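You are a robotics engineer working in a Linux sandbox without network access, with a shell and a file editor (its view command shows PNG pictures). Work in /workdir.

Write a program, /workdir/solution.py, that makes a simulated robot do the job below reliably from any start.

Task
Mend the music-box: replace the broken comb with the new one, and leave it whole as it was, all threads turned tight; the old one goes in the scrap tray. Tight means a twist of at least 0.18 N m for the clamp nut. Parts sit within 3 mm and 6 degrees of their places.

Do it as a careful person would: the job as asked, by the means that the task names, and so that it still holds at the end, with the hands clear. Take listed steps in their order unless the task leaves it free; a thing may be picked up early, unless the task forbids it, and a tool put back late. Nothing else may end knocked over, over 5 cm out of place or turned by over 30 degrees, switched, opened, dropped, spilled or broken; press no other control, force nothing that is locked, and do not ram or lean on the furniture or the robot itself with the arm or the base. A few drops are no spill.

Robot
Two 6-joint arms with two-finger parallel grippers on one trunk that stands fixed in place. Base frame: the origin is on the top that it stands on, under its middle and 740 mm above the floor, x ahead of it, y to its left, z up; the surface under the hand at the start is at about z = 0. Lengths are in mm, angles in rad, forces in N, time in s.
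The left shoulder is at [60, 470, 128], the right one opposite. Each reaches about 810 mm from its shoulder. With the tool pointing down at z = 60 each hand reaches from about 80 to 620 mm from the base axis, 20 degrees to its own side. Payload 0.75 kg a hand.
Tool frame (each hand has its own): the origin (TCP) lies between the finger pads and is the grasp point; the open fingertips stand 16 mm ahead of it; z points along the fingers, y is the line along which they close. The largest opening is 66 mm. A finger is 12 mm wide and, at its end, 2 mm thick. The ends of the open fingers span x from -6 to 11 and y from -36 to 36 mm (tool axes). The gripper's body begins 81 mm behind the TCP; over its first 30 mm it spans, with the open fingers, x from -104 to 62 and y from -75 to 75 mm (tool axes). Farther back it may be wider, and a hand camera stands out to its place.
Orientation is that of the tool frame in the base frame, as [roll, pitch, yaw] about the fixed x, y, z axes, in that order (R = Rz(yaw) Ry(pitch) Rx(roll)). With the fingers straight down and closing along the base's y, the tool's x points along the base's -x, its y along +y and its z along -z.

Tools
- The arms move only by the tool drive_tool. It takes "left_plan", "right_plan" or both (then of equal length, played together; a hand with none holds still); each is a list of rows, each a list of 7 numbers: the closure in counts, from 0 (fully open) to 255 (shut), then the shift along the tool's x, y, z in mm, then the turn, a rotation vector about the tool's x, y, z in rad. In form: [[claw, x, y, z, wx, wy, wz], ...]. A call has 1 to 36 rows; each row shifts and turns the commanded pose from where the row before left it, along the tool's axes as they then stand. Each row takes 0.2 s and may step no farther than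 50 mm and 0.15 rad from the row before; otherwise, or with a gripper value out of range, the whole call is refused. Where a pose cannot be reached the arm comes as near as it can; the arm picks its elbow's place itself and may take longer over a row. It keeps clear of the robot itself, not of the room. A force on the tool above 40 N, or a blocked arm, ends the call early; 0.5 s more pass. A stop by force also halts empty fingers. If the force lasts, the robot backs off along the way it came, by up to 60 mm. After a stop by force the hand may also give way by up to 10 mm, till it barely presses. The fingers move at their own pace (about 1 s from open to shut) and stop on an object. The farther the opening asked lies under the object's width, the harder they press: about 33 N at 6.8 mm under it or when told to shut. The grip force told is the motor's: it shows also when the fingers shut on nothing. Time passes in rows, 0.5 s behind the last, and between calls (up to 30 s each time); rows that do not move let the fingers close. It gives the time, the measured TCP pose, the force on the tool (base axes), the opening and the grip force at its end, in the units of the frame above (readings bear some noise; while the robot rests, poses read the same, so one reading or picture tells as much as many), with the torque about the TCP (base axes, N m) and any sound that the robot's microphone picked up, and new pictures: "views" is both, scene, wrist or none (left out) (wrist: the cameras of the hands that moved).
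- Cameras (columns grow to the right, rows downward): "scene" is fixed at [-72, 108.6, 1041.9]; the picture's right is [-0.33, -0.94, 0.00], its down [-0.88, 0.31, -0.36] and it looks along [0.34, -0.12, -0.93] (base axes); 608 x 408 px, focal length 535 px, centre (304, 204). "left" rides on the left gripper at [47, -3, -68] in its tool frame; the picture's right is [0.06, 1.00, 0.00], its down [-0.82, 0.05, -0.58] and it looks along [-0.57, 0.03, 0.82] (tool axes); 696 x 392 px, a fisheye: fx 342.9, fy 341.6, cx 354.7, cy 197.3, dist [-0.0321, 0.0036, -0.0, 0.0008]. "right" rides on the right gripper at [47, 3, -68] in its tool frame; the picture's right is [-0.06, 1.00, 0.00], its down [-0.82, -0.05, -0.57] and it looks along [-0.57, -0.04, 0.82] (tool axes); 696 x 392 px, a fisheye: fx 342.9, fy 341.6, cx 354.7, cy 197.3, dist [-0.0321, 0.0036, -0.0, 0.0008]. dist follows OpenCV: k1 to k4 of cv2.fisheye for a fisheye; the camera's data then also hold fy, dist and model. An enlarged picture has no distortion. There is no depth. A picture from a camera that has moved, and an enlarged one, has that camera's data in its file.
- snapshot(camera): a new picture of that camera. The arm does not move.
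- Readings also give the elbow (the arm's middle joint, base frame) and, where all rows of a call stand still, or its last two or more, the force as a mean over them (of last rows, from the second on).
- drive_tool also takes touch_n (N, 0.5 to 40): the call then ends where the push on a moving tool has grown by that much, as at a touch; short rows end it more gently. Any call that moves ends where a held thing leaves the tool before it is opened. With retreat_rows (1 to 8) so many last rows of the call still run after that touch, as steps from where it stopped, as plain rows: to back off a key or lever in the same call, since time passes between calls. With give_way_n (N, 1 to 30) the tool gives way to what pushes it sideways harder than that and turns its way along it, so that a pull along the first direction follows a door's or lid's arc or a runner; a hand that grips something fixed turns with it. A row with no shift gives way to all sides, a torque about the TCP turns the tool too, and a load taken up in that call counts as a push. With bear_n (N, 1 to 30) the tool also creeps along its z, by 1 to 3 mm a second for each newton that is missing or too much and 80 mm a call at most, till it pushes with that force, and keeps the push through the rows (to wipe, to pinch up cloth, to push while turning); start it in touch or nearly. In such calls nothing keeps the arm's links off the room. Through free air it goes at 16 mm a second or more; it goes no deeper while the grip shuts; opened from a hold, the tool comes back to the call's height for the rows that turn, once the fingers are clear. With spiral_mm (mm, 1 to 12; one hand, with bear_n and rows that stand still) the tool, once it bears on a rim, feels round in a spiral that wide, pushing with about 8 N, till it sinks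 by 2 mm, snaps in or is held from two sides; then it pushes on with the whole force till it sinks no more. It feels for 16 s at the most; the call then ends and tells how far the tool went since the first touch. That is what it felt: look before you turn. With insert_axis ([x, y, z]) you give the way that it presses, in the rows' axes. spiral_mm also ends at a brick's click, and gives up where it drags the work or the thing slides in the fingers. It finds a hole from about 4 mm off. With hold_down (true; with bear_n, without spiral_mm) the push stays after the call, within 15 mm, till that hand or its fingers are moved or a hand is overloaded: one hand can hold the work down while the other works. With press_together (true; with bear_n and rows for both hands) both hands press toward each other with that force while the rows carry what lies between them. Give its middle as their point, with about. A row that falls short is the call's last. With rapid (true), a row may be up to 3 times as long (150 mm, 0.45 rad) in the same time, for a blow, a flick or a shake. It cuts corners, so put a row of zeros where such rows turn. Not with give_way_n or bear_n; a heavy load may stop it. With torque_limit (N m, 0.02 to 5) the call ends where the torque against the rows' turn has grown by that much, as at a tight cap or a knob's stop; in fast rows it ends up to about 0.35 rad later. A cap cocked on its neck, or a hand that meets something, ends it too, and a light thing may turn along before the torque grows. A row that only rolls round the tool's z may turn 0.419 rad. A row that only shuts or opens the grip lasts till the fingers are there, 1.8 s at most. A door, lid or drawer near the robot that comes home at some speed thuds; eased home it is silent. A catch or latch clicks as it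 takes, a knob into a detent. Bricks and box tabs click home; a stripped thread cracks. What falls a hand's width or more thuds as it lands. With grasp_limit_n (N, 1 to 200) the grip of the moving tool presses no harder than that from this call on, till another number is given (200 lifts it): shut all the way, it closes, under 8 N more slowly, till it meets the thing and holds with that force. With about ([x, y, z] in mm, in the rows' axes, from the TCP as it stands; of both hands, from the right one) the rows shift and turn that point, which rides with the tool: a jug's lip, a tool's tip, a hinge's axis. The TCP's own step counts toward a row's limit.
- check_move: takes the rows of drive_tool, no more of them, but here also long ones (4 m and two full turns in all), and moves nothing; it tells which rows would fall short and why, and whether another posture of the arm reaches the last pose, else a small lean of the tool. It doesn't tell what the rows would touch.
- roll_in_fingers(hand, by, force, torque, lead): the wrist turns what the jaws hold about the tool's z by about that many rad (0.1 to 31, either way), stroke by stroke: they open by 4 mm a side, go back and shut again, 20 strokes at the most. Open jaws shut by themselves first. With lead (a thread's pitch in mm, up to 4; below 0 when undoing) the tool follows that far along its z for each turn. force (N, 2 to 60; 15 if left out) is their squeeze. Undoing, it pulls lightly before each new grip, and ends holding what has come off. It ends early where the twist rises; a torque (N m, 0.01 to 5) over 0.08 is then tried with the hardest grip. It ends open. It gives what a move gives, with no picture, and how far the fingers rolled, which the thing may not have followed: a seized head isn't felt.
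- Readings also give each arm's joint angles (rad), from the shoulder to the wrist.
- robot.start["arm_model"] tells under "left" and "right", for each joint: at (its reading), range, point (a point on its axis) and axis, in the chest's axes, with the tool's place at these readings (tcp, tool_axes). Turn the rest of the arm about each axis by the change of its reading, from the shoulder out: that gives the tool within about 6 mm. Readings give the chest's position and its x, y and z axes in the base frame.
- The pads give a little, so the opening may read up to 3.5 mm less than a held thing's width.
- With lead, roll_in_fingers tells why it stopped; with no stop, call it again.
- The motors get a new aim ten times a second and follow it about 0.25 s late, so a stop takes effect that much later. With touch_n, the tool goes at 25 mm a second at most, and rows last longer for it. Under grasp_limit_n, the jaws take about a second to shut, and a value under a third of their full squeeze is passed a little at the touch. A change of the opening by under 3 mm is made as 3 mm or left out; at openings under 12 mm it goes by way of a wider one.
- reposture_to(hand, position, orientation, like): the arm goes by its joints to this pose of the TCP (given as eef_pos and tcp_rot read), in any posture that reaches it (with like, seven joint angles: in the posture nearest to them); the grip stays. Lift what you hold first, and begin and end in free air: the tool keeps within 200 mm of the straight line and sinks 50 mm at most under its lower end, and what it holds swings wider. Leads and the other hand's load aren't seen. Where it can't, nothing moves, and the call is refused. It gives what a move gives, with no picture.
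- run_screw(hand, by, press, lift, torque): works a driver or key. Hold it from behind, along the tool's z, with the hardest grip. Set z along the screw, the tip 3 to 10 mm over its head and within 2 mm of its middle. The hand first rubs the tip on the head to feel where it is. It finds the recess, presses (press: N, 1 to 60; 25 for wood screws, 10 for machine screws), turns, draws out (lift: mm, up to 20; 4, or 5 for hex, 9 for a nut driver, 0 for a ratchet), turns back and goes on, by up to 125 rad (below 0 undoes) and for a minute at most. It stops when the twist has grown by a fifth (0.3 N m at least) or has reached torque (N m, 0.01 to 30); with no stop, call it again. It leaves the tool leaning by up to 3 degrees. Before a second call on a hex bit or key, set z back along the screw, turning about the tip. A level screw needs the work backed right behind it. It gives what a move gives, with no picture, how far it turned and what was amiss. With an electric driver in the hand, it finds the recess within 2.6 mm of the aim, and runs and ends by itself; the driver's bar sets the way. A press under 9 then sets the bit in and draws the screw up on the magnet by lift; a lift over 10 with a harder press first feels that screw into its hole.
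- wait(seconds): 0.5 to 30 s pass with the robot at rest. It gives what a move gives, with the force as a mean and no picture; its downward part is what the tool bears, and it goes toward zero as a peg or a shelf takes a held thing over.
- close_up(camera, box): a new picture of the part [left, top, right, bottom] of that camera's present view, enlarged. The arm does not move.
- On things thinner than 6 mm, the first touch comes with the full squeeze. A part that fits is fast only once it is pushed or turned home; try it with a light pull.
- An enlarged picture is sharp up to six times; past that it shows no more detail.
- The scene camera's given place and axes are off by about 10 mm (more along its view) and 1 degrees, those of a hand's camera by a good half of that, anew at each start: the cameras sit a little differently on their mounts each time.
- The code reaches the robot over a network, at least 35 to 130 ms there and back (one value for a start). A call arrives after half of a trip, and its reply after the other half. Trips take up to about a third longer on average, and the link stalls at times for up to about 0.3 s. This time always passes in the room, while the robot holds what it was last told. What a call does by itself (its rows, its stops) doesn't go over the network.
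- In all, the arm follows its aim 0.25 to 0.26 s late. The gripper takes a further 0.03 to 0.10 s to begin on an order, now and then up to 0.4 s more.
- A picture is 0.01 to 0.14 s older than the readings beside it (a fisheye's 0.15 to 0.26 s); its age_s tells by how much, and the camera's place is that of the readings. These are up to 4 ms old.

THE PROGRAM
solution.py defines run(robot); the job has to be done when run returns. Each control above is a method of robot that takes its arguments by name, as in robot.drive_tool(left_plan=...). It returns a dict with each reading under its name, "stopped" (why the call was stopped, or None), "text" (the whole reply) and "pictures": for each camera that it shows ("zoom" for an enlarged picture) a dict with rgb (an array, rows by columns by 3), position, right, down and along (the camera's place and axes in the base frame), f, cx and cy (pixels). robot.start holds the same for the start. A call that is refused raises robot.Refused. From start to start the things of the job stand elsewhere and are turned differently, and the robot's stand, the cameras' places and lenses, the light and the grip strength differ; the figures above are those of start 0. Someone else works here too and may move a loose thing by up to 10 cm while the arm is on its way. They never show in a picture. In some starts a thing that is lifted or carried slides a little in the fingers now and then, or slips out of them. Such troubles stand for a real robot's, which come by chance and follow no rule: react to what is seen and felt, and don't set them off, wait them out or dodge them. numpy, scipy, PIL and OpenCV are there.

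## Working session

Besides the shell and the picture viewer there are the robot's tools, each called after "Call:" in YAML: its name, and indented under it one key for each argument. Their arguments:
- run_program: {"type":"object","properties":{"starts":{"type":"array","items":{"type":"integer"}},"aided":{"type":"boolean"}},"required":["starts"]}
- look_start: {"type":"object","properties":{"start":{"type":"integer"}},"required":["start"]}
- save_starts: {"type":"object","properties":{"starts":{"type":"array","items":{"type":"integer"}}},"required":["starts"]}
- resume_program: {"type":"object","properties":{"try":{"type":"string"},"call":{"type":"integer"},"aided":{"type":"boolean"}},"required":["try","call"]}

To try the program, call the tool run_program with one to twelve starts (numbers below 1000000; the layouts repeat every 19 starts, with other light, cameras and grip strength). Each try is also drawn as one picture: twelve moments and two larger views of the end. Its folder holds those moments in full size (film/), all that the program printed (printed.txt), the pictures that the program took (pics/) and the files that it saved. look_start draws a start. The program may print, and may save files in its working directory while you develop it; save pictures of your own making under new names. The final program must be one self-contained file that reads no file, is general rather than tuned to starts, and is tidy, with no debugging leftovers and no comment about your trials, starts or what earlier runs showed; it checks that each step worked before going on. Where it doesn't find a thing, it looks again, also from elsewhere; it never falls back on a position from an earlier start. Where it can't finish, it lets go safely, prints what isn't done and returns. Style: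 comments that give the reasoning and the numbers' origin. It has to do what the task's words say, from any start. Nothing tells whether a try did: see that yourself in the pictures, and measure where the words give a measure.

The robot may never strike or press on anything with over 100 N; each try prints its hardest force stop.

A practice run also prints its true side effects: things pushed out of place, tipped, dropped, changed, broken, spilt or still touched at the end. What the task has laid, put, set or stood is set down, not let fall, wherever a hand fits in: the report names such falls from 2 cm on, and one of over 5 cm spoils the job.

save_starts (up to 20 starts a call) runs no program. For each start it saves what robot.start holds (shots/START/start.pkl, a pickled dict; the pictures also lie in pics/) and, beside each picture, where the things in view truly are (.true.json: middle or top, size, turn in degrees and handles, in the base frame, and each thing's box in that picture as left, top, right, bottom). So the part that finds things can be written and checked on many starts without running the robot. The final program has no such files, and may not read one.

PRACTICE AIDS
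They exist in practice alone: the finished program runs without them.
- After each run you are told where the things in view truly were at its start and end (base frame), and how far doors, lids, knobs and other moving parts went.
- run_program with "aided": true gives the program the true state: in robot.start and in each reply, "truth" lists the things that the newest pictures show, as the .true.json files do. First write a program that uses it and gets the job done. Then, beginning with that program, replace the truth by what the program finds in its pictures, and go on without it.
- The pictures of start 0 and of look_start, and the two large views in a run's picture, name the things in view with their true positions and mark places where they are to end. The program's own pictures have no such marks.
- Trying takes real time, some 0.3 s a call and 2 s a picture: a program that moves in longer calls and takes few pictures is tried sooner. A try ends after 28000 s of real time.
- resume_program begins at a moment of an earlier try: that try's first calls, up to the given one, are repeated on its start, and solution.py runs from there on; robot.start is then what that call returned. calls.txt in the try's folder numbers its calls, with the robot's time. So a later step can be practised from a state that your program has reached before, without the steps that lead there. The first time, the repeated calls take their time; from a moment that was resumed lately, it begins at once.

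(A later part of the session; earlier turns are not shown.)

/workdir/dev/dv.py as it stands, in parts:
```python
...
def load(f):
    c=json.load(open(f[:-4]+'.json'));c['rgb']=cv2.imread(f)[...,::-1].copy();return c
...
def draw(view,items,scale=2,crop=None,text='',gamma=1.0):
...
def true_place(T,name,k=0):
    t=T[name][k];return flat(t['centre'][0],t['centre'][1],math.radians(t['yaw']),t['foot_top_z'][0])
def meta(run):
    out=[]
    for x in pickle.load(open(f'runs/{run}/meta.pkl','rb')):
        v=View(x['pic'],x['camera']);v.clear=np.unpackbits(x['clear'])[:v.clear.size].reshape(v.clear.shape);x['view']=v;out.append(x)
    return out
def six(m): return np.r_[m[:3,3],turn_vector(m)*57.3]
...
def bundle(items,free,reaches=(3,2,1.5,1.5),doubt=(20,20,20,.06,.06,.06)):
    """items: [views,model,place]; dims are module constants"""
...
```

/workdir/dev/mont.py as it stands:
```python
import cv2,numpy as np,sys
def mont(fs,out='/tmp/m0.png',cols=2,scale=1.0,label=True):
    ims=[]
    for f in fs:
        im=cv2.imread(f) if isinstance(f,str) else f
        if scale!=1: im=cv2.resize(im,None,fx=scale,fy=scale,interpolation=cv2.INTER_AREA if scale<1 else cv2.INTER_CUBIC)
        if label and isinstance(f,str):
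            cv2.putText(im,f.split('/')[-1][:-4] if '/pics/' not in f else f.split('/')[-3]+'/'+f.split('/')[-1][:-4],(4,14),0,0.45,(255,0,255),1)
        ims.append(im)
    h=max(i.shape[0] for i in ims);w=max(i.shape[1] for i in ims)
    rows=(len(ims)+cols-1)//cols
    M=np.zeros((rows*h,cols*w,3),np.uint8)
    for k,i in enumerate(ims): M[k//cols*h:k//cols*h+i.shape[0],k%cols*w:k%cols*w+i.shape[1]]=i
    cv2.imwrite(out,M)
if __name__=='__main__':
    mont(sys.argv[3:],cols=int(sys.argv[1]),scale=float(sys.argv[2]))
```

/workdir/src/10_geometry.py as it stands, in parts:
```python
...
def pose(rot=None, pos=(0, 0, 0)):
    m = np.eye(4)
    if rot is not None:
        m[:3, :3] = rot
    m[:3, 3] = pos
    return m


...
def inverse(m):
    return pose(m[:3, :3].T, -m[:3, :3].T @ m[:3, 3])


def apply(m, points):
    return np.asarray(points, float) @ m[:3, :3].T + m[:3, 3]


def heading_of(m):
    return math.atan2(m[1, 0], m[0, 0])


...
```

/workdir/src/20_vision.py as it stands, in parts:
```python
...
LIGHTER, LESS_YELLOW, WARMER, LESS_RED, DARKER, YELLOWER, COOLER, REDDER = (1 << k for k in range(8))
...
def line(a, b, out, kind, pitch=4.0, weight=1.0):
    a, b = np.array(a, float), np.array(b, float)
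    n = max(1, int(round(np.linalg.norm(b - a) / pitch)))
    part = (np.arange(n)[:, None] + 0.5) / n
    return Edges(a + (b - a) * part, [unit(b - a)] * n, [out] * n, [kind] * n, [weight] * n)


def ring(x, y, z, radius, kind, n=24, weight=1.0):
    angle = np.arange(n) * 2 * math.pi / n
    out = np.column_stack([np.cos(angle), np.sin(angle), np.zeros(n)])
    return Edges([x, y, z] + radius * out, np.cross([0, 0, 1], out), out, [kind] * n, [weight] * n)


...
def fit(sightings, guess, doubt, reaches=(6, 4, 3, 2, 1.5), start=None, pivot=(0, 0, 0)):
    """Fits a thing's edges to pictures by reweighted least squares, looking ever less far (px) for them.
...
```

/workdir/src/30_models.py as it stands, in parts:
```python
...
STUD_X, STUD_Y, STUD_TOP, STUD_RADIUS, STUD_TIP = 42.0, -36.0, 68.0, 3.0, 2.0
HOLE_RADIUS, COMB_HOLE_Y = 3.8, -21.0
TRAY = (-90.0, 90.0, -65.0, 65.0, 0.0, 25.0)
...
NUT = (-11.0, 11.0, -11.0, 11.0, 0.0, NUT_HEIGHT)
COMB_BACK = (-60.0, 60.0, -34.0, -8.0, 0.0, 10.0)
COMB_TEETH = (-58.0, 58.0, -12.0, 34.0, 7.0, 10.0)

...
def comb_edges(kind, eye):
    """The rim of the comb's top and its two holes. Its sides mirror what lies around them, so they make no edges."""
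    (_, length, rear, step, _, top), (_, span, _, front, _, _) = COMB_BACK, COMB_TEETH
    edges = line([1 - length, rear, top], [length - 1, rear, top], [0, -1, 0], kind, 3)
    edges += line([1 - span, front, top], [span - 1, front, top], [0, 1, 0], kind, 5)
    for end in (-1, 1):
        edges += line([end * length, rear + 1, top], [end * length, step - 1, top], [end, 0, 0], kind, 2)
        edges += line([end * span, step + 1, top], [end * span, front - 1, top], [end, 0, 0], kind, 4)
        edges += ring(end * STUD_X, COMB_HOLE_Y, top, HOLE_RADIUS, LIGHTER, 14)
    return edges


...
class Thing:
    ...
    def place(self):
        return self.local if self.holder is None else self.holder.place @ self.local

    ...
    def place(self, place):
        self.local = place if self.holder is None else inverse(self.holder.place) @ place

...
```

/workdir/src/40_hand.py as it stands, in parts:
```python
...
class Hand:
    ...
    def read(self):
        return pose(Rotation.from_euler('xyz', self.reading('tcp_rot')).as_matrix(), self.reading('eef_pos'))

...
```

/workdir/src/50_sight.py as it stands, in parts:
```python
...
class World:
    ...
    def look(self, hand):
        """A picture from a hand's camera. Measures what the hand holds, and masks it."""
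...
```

View /tmp/m0.png

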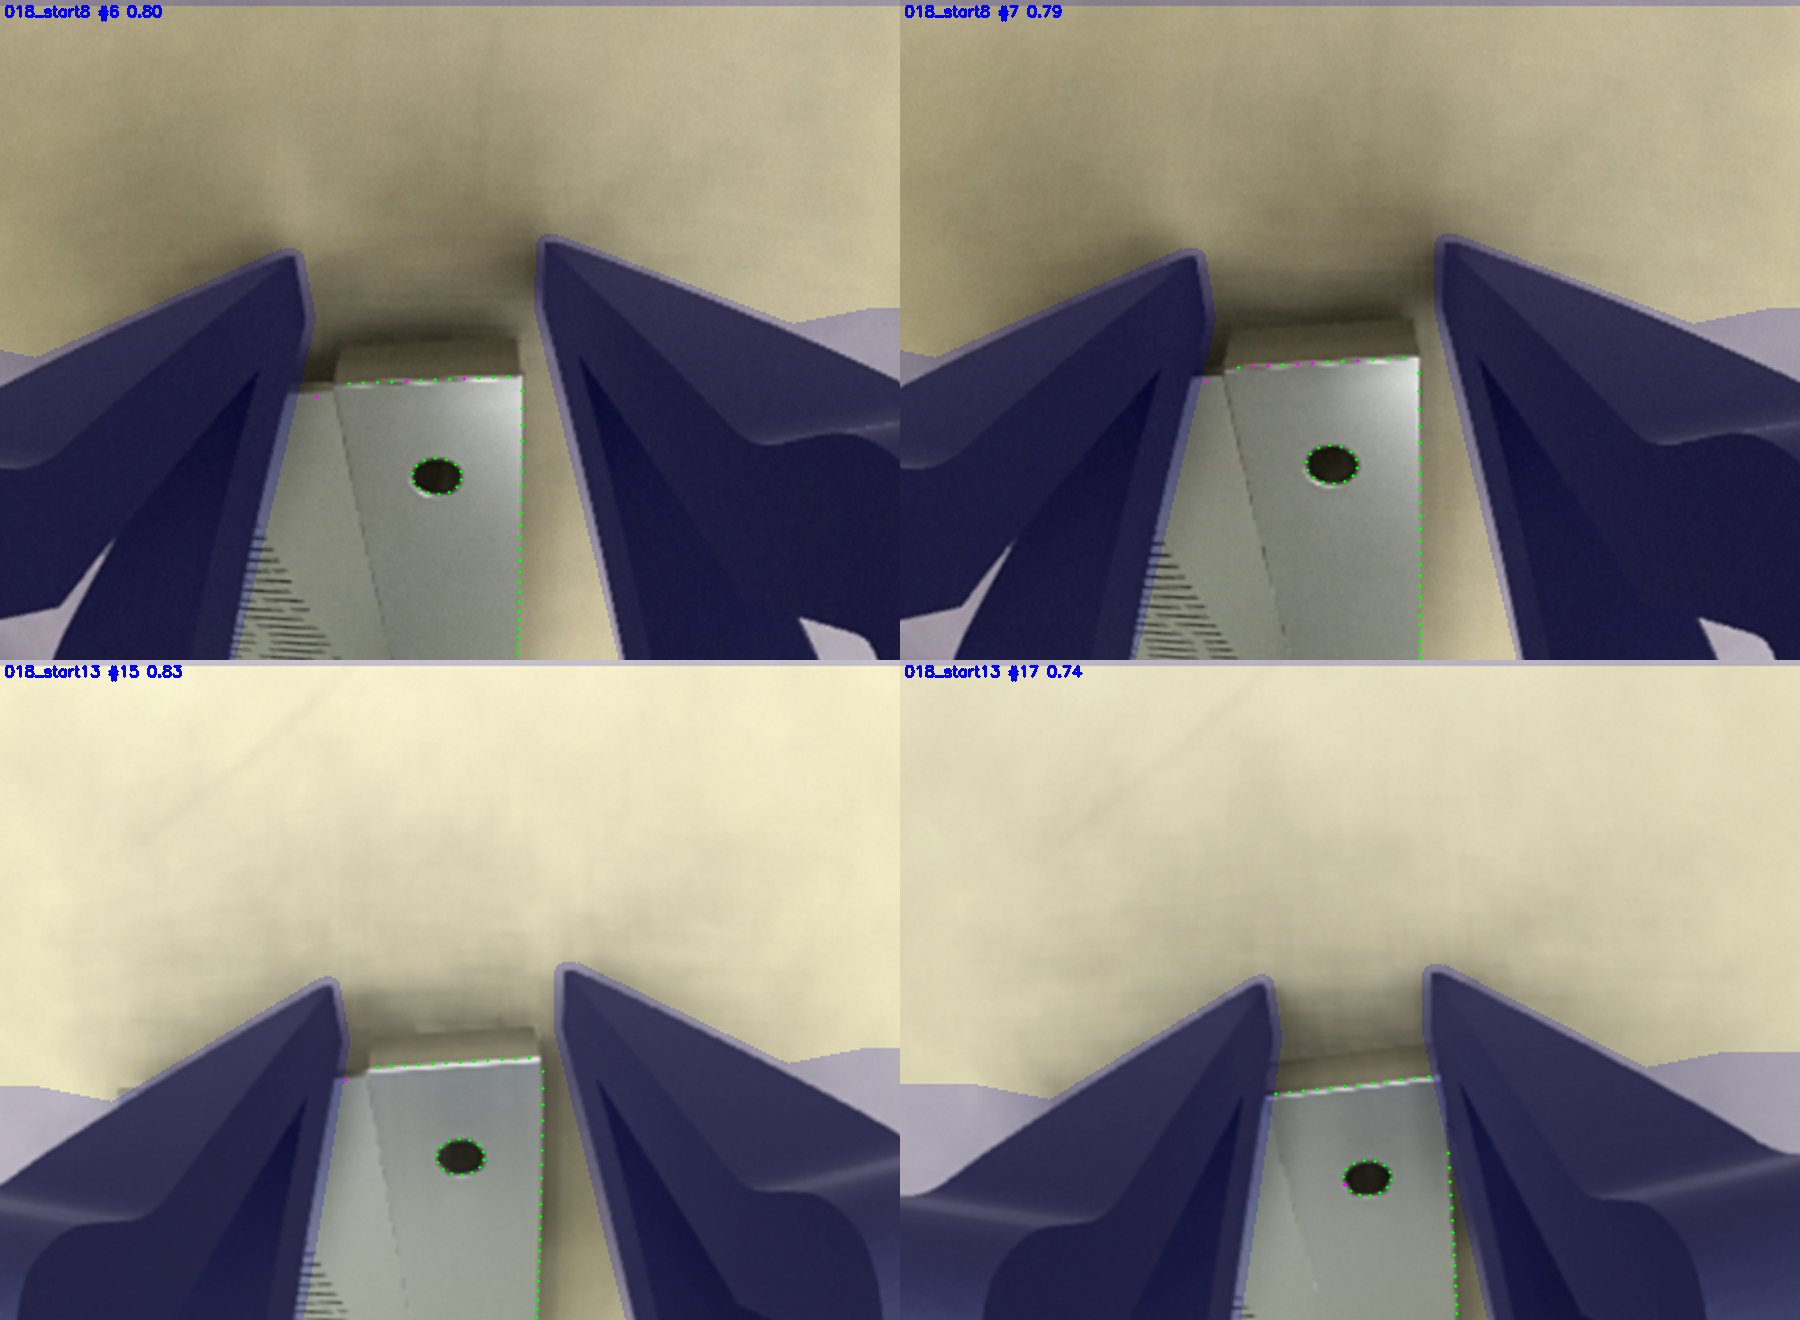

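```bash
cd /workdir && cat > /tmp/a.py <<'E'
exec(open('dev/dv.py').read())
HX=42.;PT=10.;RE=-34.;ST=-8.;LEN=60.;TOP=10.;HZ=10.
def ce(eye):
    kind=WARMER|DARKER
    (_, span, _, front, _, _)=COMB_TEETH
    edges = line([-59, RE, 10], [59, RE, 10], [0, -1, 0], kind, 3)
    edges += line([-57, front, PT], [57, front, PT], [0, 1, 0], kind, 5)
    for end in (-1, 1):
        edges += line([end * LEN, -33, 10], [end * LEN, -9, 10], [end, 0, 0], kind, 2)
        edges += line([end * span, -7, PT], [end * span, 33, PT], [end, 0, 0], kind, 4)
        edges += ring(end * HX, COMB_HOLE_Y, HZ, HOLE_RADIUS, LIGHTER, 14)
    return edges
items=[]
for r in sorted(glob.glob('runs/01[578]_start*')):
    try: M=meta(r[5:])
    except Exception: continue
    k=0
    for x in M:
        if x['fits'] and x['fits'][-1][0]==3 and x['fits'][-1][2]>.65:
            hgt=x['tool'][2,3]
            if hgt>45 or k%6==0: items.append([[x['view']],ce,x['fits'][-1][1]])
            k+=1
print(len(items))
bundle(items,['RE','LEN',('COMB_TEETH',1,0),('COMB_TEETH',3),'HOLE_RADIUS','PT'],(4,3,2,1.5,1.5,1.5))
ims=[draw(items[i][0][0],[(ce,items[i][2])],2,(130,60,580,392)) for i in (0,1,len(items)-2,len(items)-1)]
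cv2.imwrite('/tmp/m0.png',np.vstack([np.hstack(ims[:2]),np.hstack(ims[2:])]))
E
python /tmp/a.py
```

```text
148
4 0.878 0.26 {'RE': -33.8, 'LEN': 59.94, "('COMB_TEETH', 1, 0)": 58.13, "('COMB_TEETH', 3)": 34.56, 'HOLE_RADIUS': 3.64, 'PT': 9.56}
3 0.932 0.246 {'RE': -33.75, 'LEN': 59.92, "('COMB_TEETH', 1, 0)": 58.17, "('COMB_TEETH', 3)": 34.73, 'HOLE_RADIUS': 3.6, 'PT': 9.49}
2 0.939 0.239 {'RE': -33.74, 'LEN': 59.91, "('COMB_TEETH', 1, 0)": 58.18, "('COMB_TEETH', 3)": 34.76, 'HOLE_RADIUS': 3.59, 'PT': 9.48}
1.5 0.939 0.23 {'RE': -33.73, 'LEN': 59.9, "('COMB_TEETH', 1, 0)": 58.17, "('COMB_TEETH', 3)": 34.76, 'HOLE_RADIUS': 3.57, 'PT': 9.46}
1.5 0.937 0.222 {'RE': -33.73, 'LEN': 59.89, "('COMB_TEETH', 1, 0)": 58.17, "('COMB_TEETH', 3)": 34.75, 'HOLE_RADIUS': 3.56, 'PT': 9.45}
1.5 0.934 0.217 {'RE': -33.73, 'LEN': 59.89, "('COMB_TEETH', 1, 0)": 58.17, "('COMB_TEETH', 3)": 34.75, 'HOLE_RADIUS': 3.55, 'PT': 9.45}
```

View /tmp/m0.png

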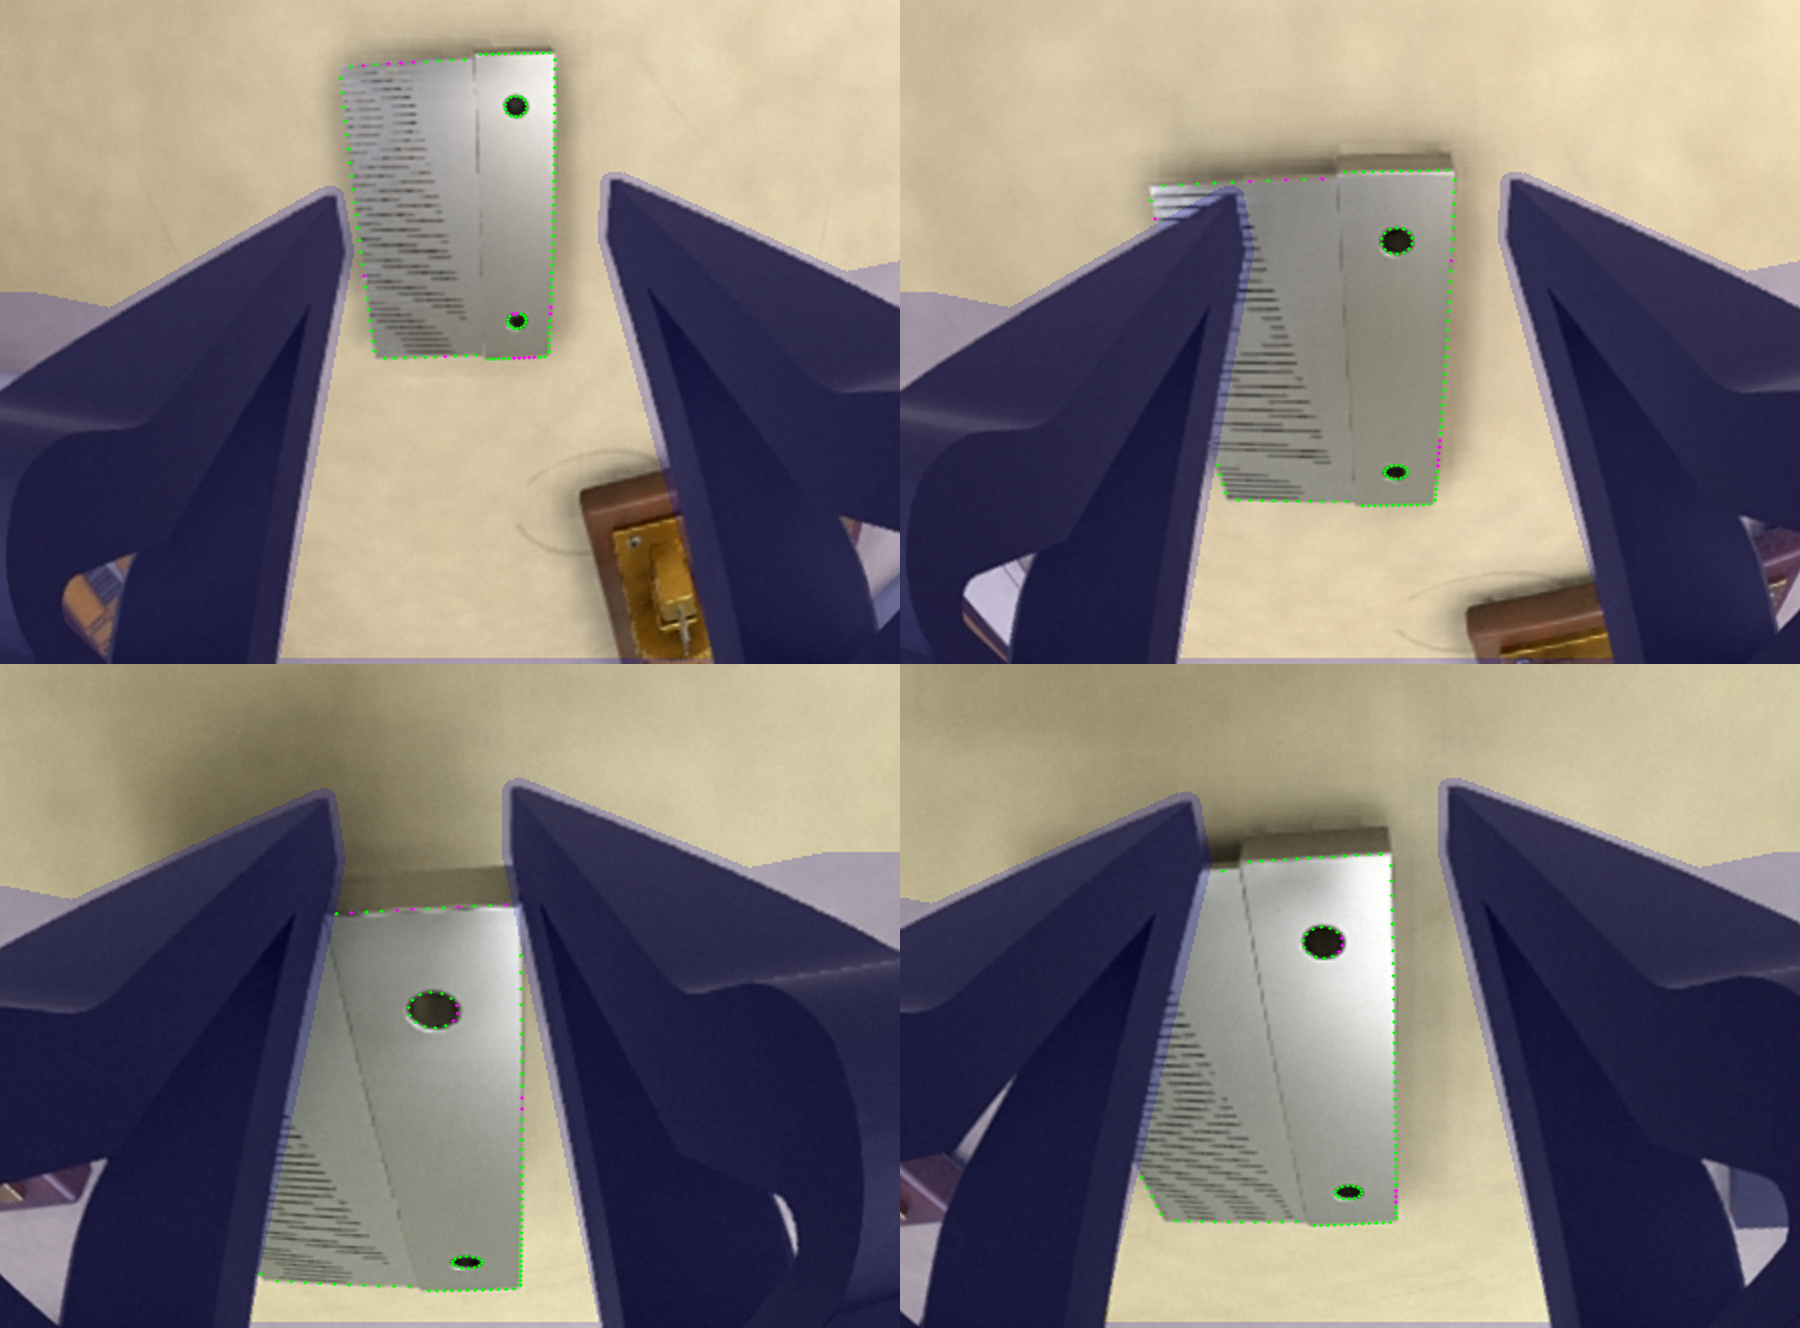

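```bash
cd /workdir && python - <<'E'
s=open('src/30_models.py').read()
s=s.replace("HOLE_RADIUS, COMB_HOLE_Y = 3.8, -21.0","HOLE_RADIUS, COMB_HOLE_Y = 3.55, -21.0")
s=s.replace("COMB_BACK = (-60.0, 60.0, -34.0, -8.0, 0.0, 10.0)","COMB_BACK = (-59.9, 59.9, -33.75, -8.0, 0.0, 10.0)")
s=s.replace("COMB_TEETH = (-58.0, 58.0, -12.0, 34.0, 7.0, 10.0)","COMB_TEETH = (-58.15, 58.15, -12.0, 34.75, 7.0, 9.45)")
s=s.replace("(_, span, _, front, _, _) = COMB_BACK","(_, span, _, front, _, teeth) = COMB_BACK")
s=s.replace("line([1 - span, front, top], [span - 1, front, top]","line([1 - span, front, teeth], [span - 1, front, teeth]")
s=s.replace("line([end * span, step + 1, top], [end * span, front - 1, top]","line([end * span, step + 1, teeth], [end * span, front - 1, teeth]")
open('src/30_models.py','w').write(s)
E
cat > /tmp/a.py <<'E'
exec(open('dev/dv.py').read())
m=functools.partial(comb_edges,WARMER|DARKER)
for r in ('018_start8','018_start13','018_start5','018_start2'):
    M=meta(r);print(r)
    for i,x in enumerate(M[:11]):
        if not x['fits'] or x['fits'][-1][2]<.5: continue
        p=x['fits'][-1][1];f=fit([(x['view'],m)],p,[10,10,10,.1,.1,.1],(4,3,2,1.5,1.5))
        t=inverse(f.place)@x['tool']
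        print(i,'%.2f'%f.share,'tcp',t[:3,3],'dz vs read %.1f'%(t[2,3]-x['read'][2,3]),'tilt',six(f.place@inverse(x['tool'])@x['read'])[3:5]*0+six(pose(x['read'][:3,:3]@t[:3,:3].T))[3:5],f.spread[:3])
E
python /tmp/a.py; python - <<'E'
import glob,cv2,json
for f in glob.glob('/workdir/runs/014_start8/pics/*zoom*.png')[:3]: print(f,cv2.imread(f).shape,open(f[:-4]+'.json').read().replace('\n','').replace(' ','')[:420])
E
```

```text
018_start8
0 0.96 tcp [ 71.5   -7.43 147.49] dz vs read 1.5 tilt [1.07 3.74] [0.25 0.1  0.44]
1 0.95 tcp [ 72.56 -13.53  70.14] dz vs read 0.5 tilt [1.37 2.91] [0.44 0.08 0.53]
2 0.98 tcp [ 68.3  -20.55  30.42] dz vs read -0.8 tilt [1.04 2.43] [0.41 0.06 0.38]
3 0.95 tcp [ 67.34 -18.32  28.38] dz vs read -0.6 tilt [0.99 2.41] [0.37 0.06 0.33]
4 0.99 tcp [ 67.96 -19.22  27.69] dz vs read -0.6 tilt [1.11 2.37] [0.39 0.06 0.33]
5 0.98 tcp [ 68.97 -20.96  26.84] dz vs read -0.8 tilt [1.17 2.36] [0.43 0.06 0.36]
6 0.97 tcp [ 67.42 -20.63  18.17] dz vs read -0.7 tilt [1.27 2.11] [0.38 0.05 0.29]
7 0.94 tcp [ 63.01 -21.4   16.25] dz vs read -0.7 tilt [1.07 2.28] [0.37 0.05 0.3 ]
8 0.96 tcp [ 63.06 -20.88  16.06] dz vs read -0.8 tilt [1.06 2.21] [0.37 0.05 0.3 ]
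9 0.92 tcp [ 63.11 -21.26  15.9 ] dz vs read -0.9 tilt [0.98 2.2 ] [0.45 0.06 0.37]
10 0.90 tcp [ 63.74 -20.89  16.26] dz vs read -26.9 tilt [0.52 2.44] [0.51 0.06 0.42]
018_start13
0 0.98 tcp [ 53.97  -1.59 149.93] dz vs read 2.2 tilt [2.19 1.93] [0.23 0.09 0.46]
1 0.96 tcp [ 70.69 -20.21  73.16] dz vs read 4.0 tilt [0.85 2.44] [0.39 0.08 0.44]
2 1.00 tcp [ 69.66 -19.76  22.44] dz vs read -1.2 tilt [0.31 2.1 ] [0.64 0.09 0.51]
3 0.99 tcp [ 67.86 -21.7   25.44] dz vs read -1.3 tilt [0.08 2.02] [0.63 0.08 0.52]
4 1.00 tcp [ 67.42 -20.94  17.93] dz vs read -0.6 tilt [0.5 2.1] [0.6  0.08 0.46]
5 0.99 tcp [ 61.81 -21.05  16.04] dz vs read -1.8 tilt [-0.01  3.77] [0.52 0.08 0.42]
6 0.97 tcp [ 61.89 -20.32  15.24] dz vs read -1.5 tilt [0.04 2.08] [0.56 0.09 0.44]
10 0.97 tcp [ 73.97 -44.83  39.49] dz vs read -7.2 tilt [0.23 1.96] [0.79 0.21 0.68]
018_start5
0 0.99 tcp [ 51.07   5.9  155.09] dz vs read 2.0 tilt [3.28 2.37] [0.21 0.11 0.46]
1 0.98 tcp [ 71.05 -21.4   68.59] dz vs read 2.9 tilt [2.15 3.09] [0.33 0.08 0.38]
2 0.99 tcp [ 70.66 -23.06  24.22] dz vs read -0.9 tilt [1.79 2.55] [0.65 0.09 0.54]
3 0.96 tcp [ 67.33 -22.25  26.77] dz vs read -1.7 tilt [1.61 2.59] [0.62 0.09 0.55]
4 0.91 tcp [ 67.53 -19.83  17.72] dz vs read -1.0 tilt [1.64 2.47] [0.6  0.09 0.48]
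5 0.97 tcp [ 61.95 -20.86  16.34] dz vs read -1.5 tilt [1.51 2.46] [0.48 0.08 0.41]
6 0.98 tcp [ 62.38 -20.52  15.77] dz vs read -0.8 tilt [1.71 2.58] [0.53 0.08 0.44]
7 0.93 tcp [ 62.93 -21.49  14.93] dz vs read -1.7 tilt [1.33 2.67] [0.54 0.08 0.43]
8 0.78 tcp [ 62.81 -21.53  14.91] dz vs read -28.8 tilt [0.26 3.48] [0.63 0.08 0.51]
9 0.79 tcp [ 62.52 -21.51  14.27] dz vs read -29.5 tilt [-1.12  2.36] [0.63 0.08 0.47]
10 0.96 tcp [ 70.87 -20.42  44.33] dz vs read -5.8 tilt [2.02 2.09] [0.73 0.11 0.73]
018_start2
0 1.00 tcp [-59.96   0.11 144.42] dz vs read 3.3 tilt [ 1.37 -2.5 ] [0.22 0.1  0.44]
1 0.99 tcp [-75.06  -9.79  74.44] dz vs read 3.4 tilt [ 0.94 -1.86] [0.33 0.09 0.37]
2 0.91 tcp [-68.45 -21.66  27.63] dz vs read 1.1 tilt [ 2.   -1.73] [0.58 0.12 0.51]
3 0.88 tcp [-68.25 -20.97  18.65] dz vs read 1.9 tilt [ 1.78 -1.92] [0.6  0.14 0.5 ]
4 0.84 tcp [-63.31 -21.31  15.59] dz vs read 0.7 tilt [ 1.91 -1.64] [0.56 0.14 0.49]
5 0.84 tcp [-63.76 -21.01  16.21] dz vs read 1.3 tilt [ 1.81 -1.86] [0.56 0.14 0.5 ]
6 0.80 tcp [-64.21 -20.57  16.53] dz vs read 1.5 tilt [ 2.13 -2.  ] [0.71 0.18 0.64]
7 0.84 tcp [-63.52 -21.38  15.28] dz vs read -25.8 tilt [-0.02 -1.27] [0.51 0.14 0.49]
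8 0.82 tcp [-64.62 -20.94  16.53] dz vs read -24.9 tilt [ 0.95 -1.13] [0.67 0.15 0.56]
9 0.89 tcp [-69.41 -21.99  45.93] dz vs read -0.8 tilt [ 1.88 -2.13] [0.34 0.08 0.29]
10 0.86 tcp [-70.81 -15.29  40.75] dz vs read 1.6 tilt [ 2.06 -1.99] [0.65 0.16 0.68]
/workdir/runs/014_start8/pics/311_zoom.png (696, 696, 3) {"position":[224.0,179.0,153.6],"right":[0.9952,0.0354,0.0913],"down":[-0.0317,-0.7655,0.6426],"along":[0.0927,-0.6425,-0.7607],"f":1447.8,"cx":378.2,"cy":371.5,"age_s":0.19}
/workdir/runs/014_start8/pics/262_zoom.png (696, 696, 3) {"position":[212.9,34.2,172.0],"right":[0.997,0.055,0.0558],"down":[0.0091,-0.7889,0.6145],"along":[0.0778,-0.6121,-0.787],"f":1462.8,"cx":335.8,"cy":1171.3,"age_s":0.183}
/workdir/runs/014_start8/pics/263_zoom.png (696, 696, 3) {"position":[212.9,34.2,172.1],"right":[0.997,0.055,0.0558],"down":[0.0091,-0.7889,0.6145],"along":[0.0778,-0.6121,-0.787],"f":2349.7,"cx":401.9,"cy":216.6,"age_s":0.18}
```

```bash
cd /workdir
cat > /tmp/a.py <<'E'
exec(open('dev/dv.py').read())
for s in range(19):
    T={}
    for f in glob.glob(f'shots/{s}/**/*.true.json',recursive=True):
        d=json.load(open(f));d=d if isinstance(d,list) else d.get('things',d)
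        for t in d: T.setdefault(t['name'],[t])
    if 'leaflet' not in T: print(s,'no leaflet');continue
    lf=true_place(T,'leaflet');b=true_place(T,'musical box')
    def dist(p):
        q=np.abs(apply(inverse(lf),p)[:2])-[210,96];return np.linalg.norm(np.maximum(q,0))
    o=[dist(apply(b,[e*96,-36,0])) for e in(-1,1)]
    if 'new comb' in T: c=true_place(T,'new comb');o+=[dist(apply(c,[e*62,-21,0])) for e in(-1,1)]
    if 'scrap tray' in T: o+=[dist(T['scrap tray'][0]['centre'])]
    print(s,b[:2,3],round(math.degrees(heading_of(b))),np.round(o))
E
python /tmp/a.py
```

```text
0 [203. -20.] -65 [381. 328. 169. 217. 207.]
1 [298.  88.] -119 [179. 263. 291. 370. 208.]
2 [208.  96.] -88 [249. 236. 194.  76. 211.]
3 [ 234. -164.] -76 [223. 183. 157. 186. 200.]
4 [291. -99.] -101 [174. 217. 137. 235. 228.]
5 [268. -22.] -75 [257. 176.  63. 180. 299.]
6 [290. -92.] -68 [229. 157. 173. 111. 272.]
7 [241.  16.] -115 [193. 246. 134. 243. 199.]
8 [263.  -7.] -95 [215. 232. 320. 251. 199.]
9 [278. -50.] -50 [337. 217. 331. 407. 292.]
10 [287. -21.] -110 [187. 234. 295. 333. 187.]
11 [293.  14.] -46 [276. 147. 262. 287. 255.]
12 [213. -53.] -124 [284. 371. 249. 253. 198.]
13 [230. -31.] -130 [257. 373. 112. 183. 270.]
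14 [ 215. -108.] -67 [280. 211. 250. 155. 229.]
15 [225. -82.] -131 [206. 339. 284. 161. 226.]
16 [210.   0.] -58 [362. 275. 333. 217. 164.]
17 [247. -10.] -89 [178. 171. 190.  71. 231.]
18 [349. -46.] -73 [259. 196. 115. 236. 354.]
```

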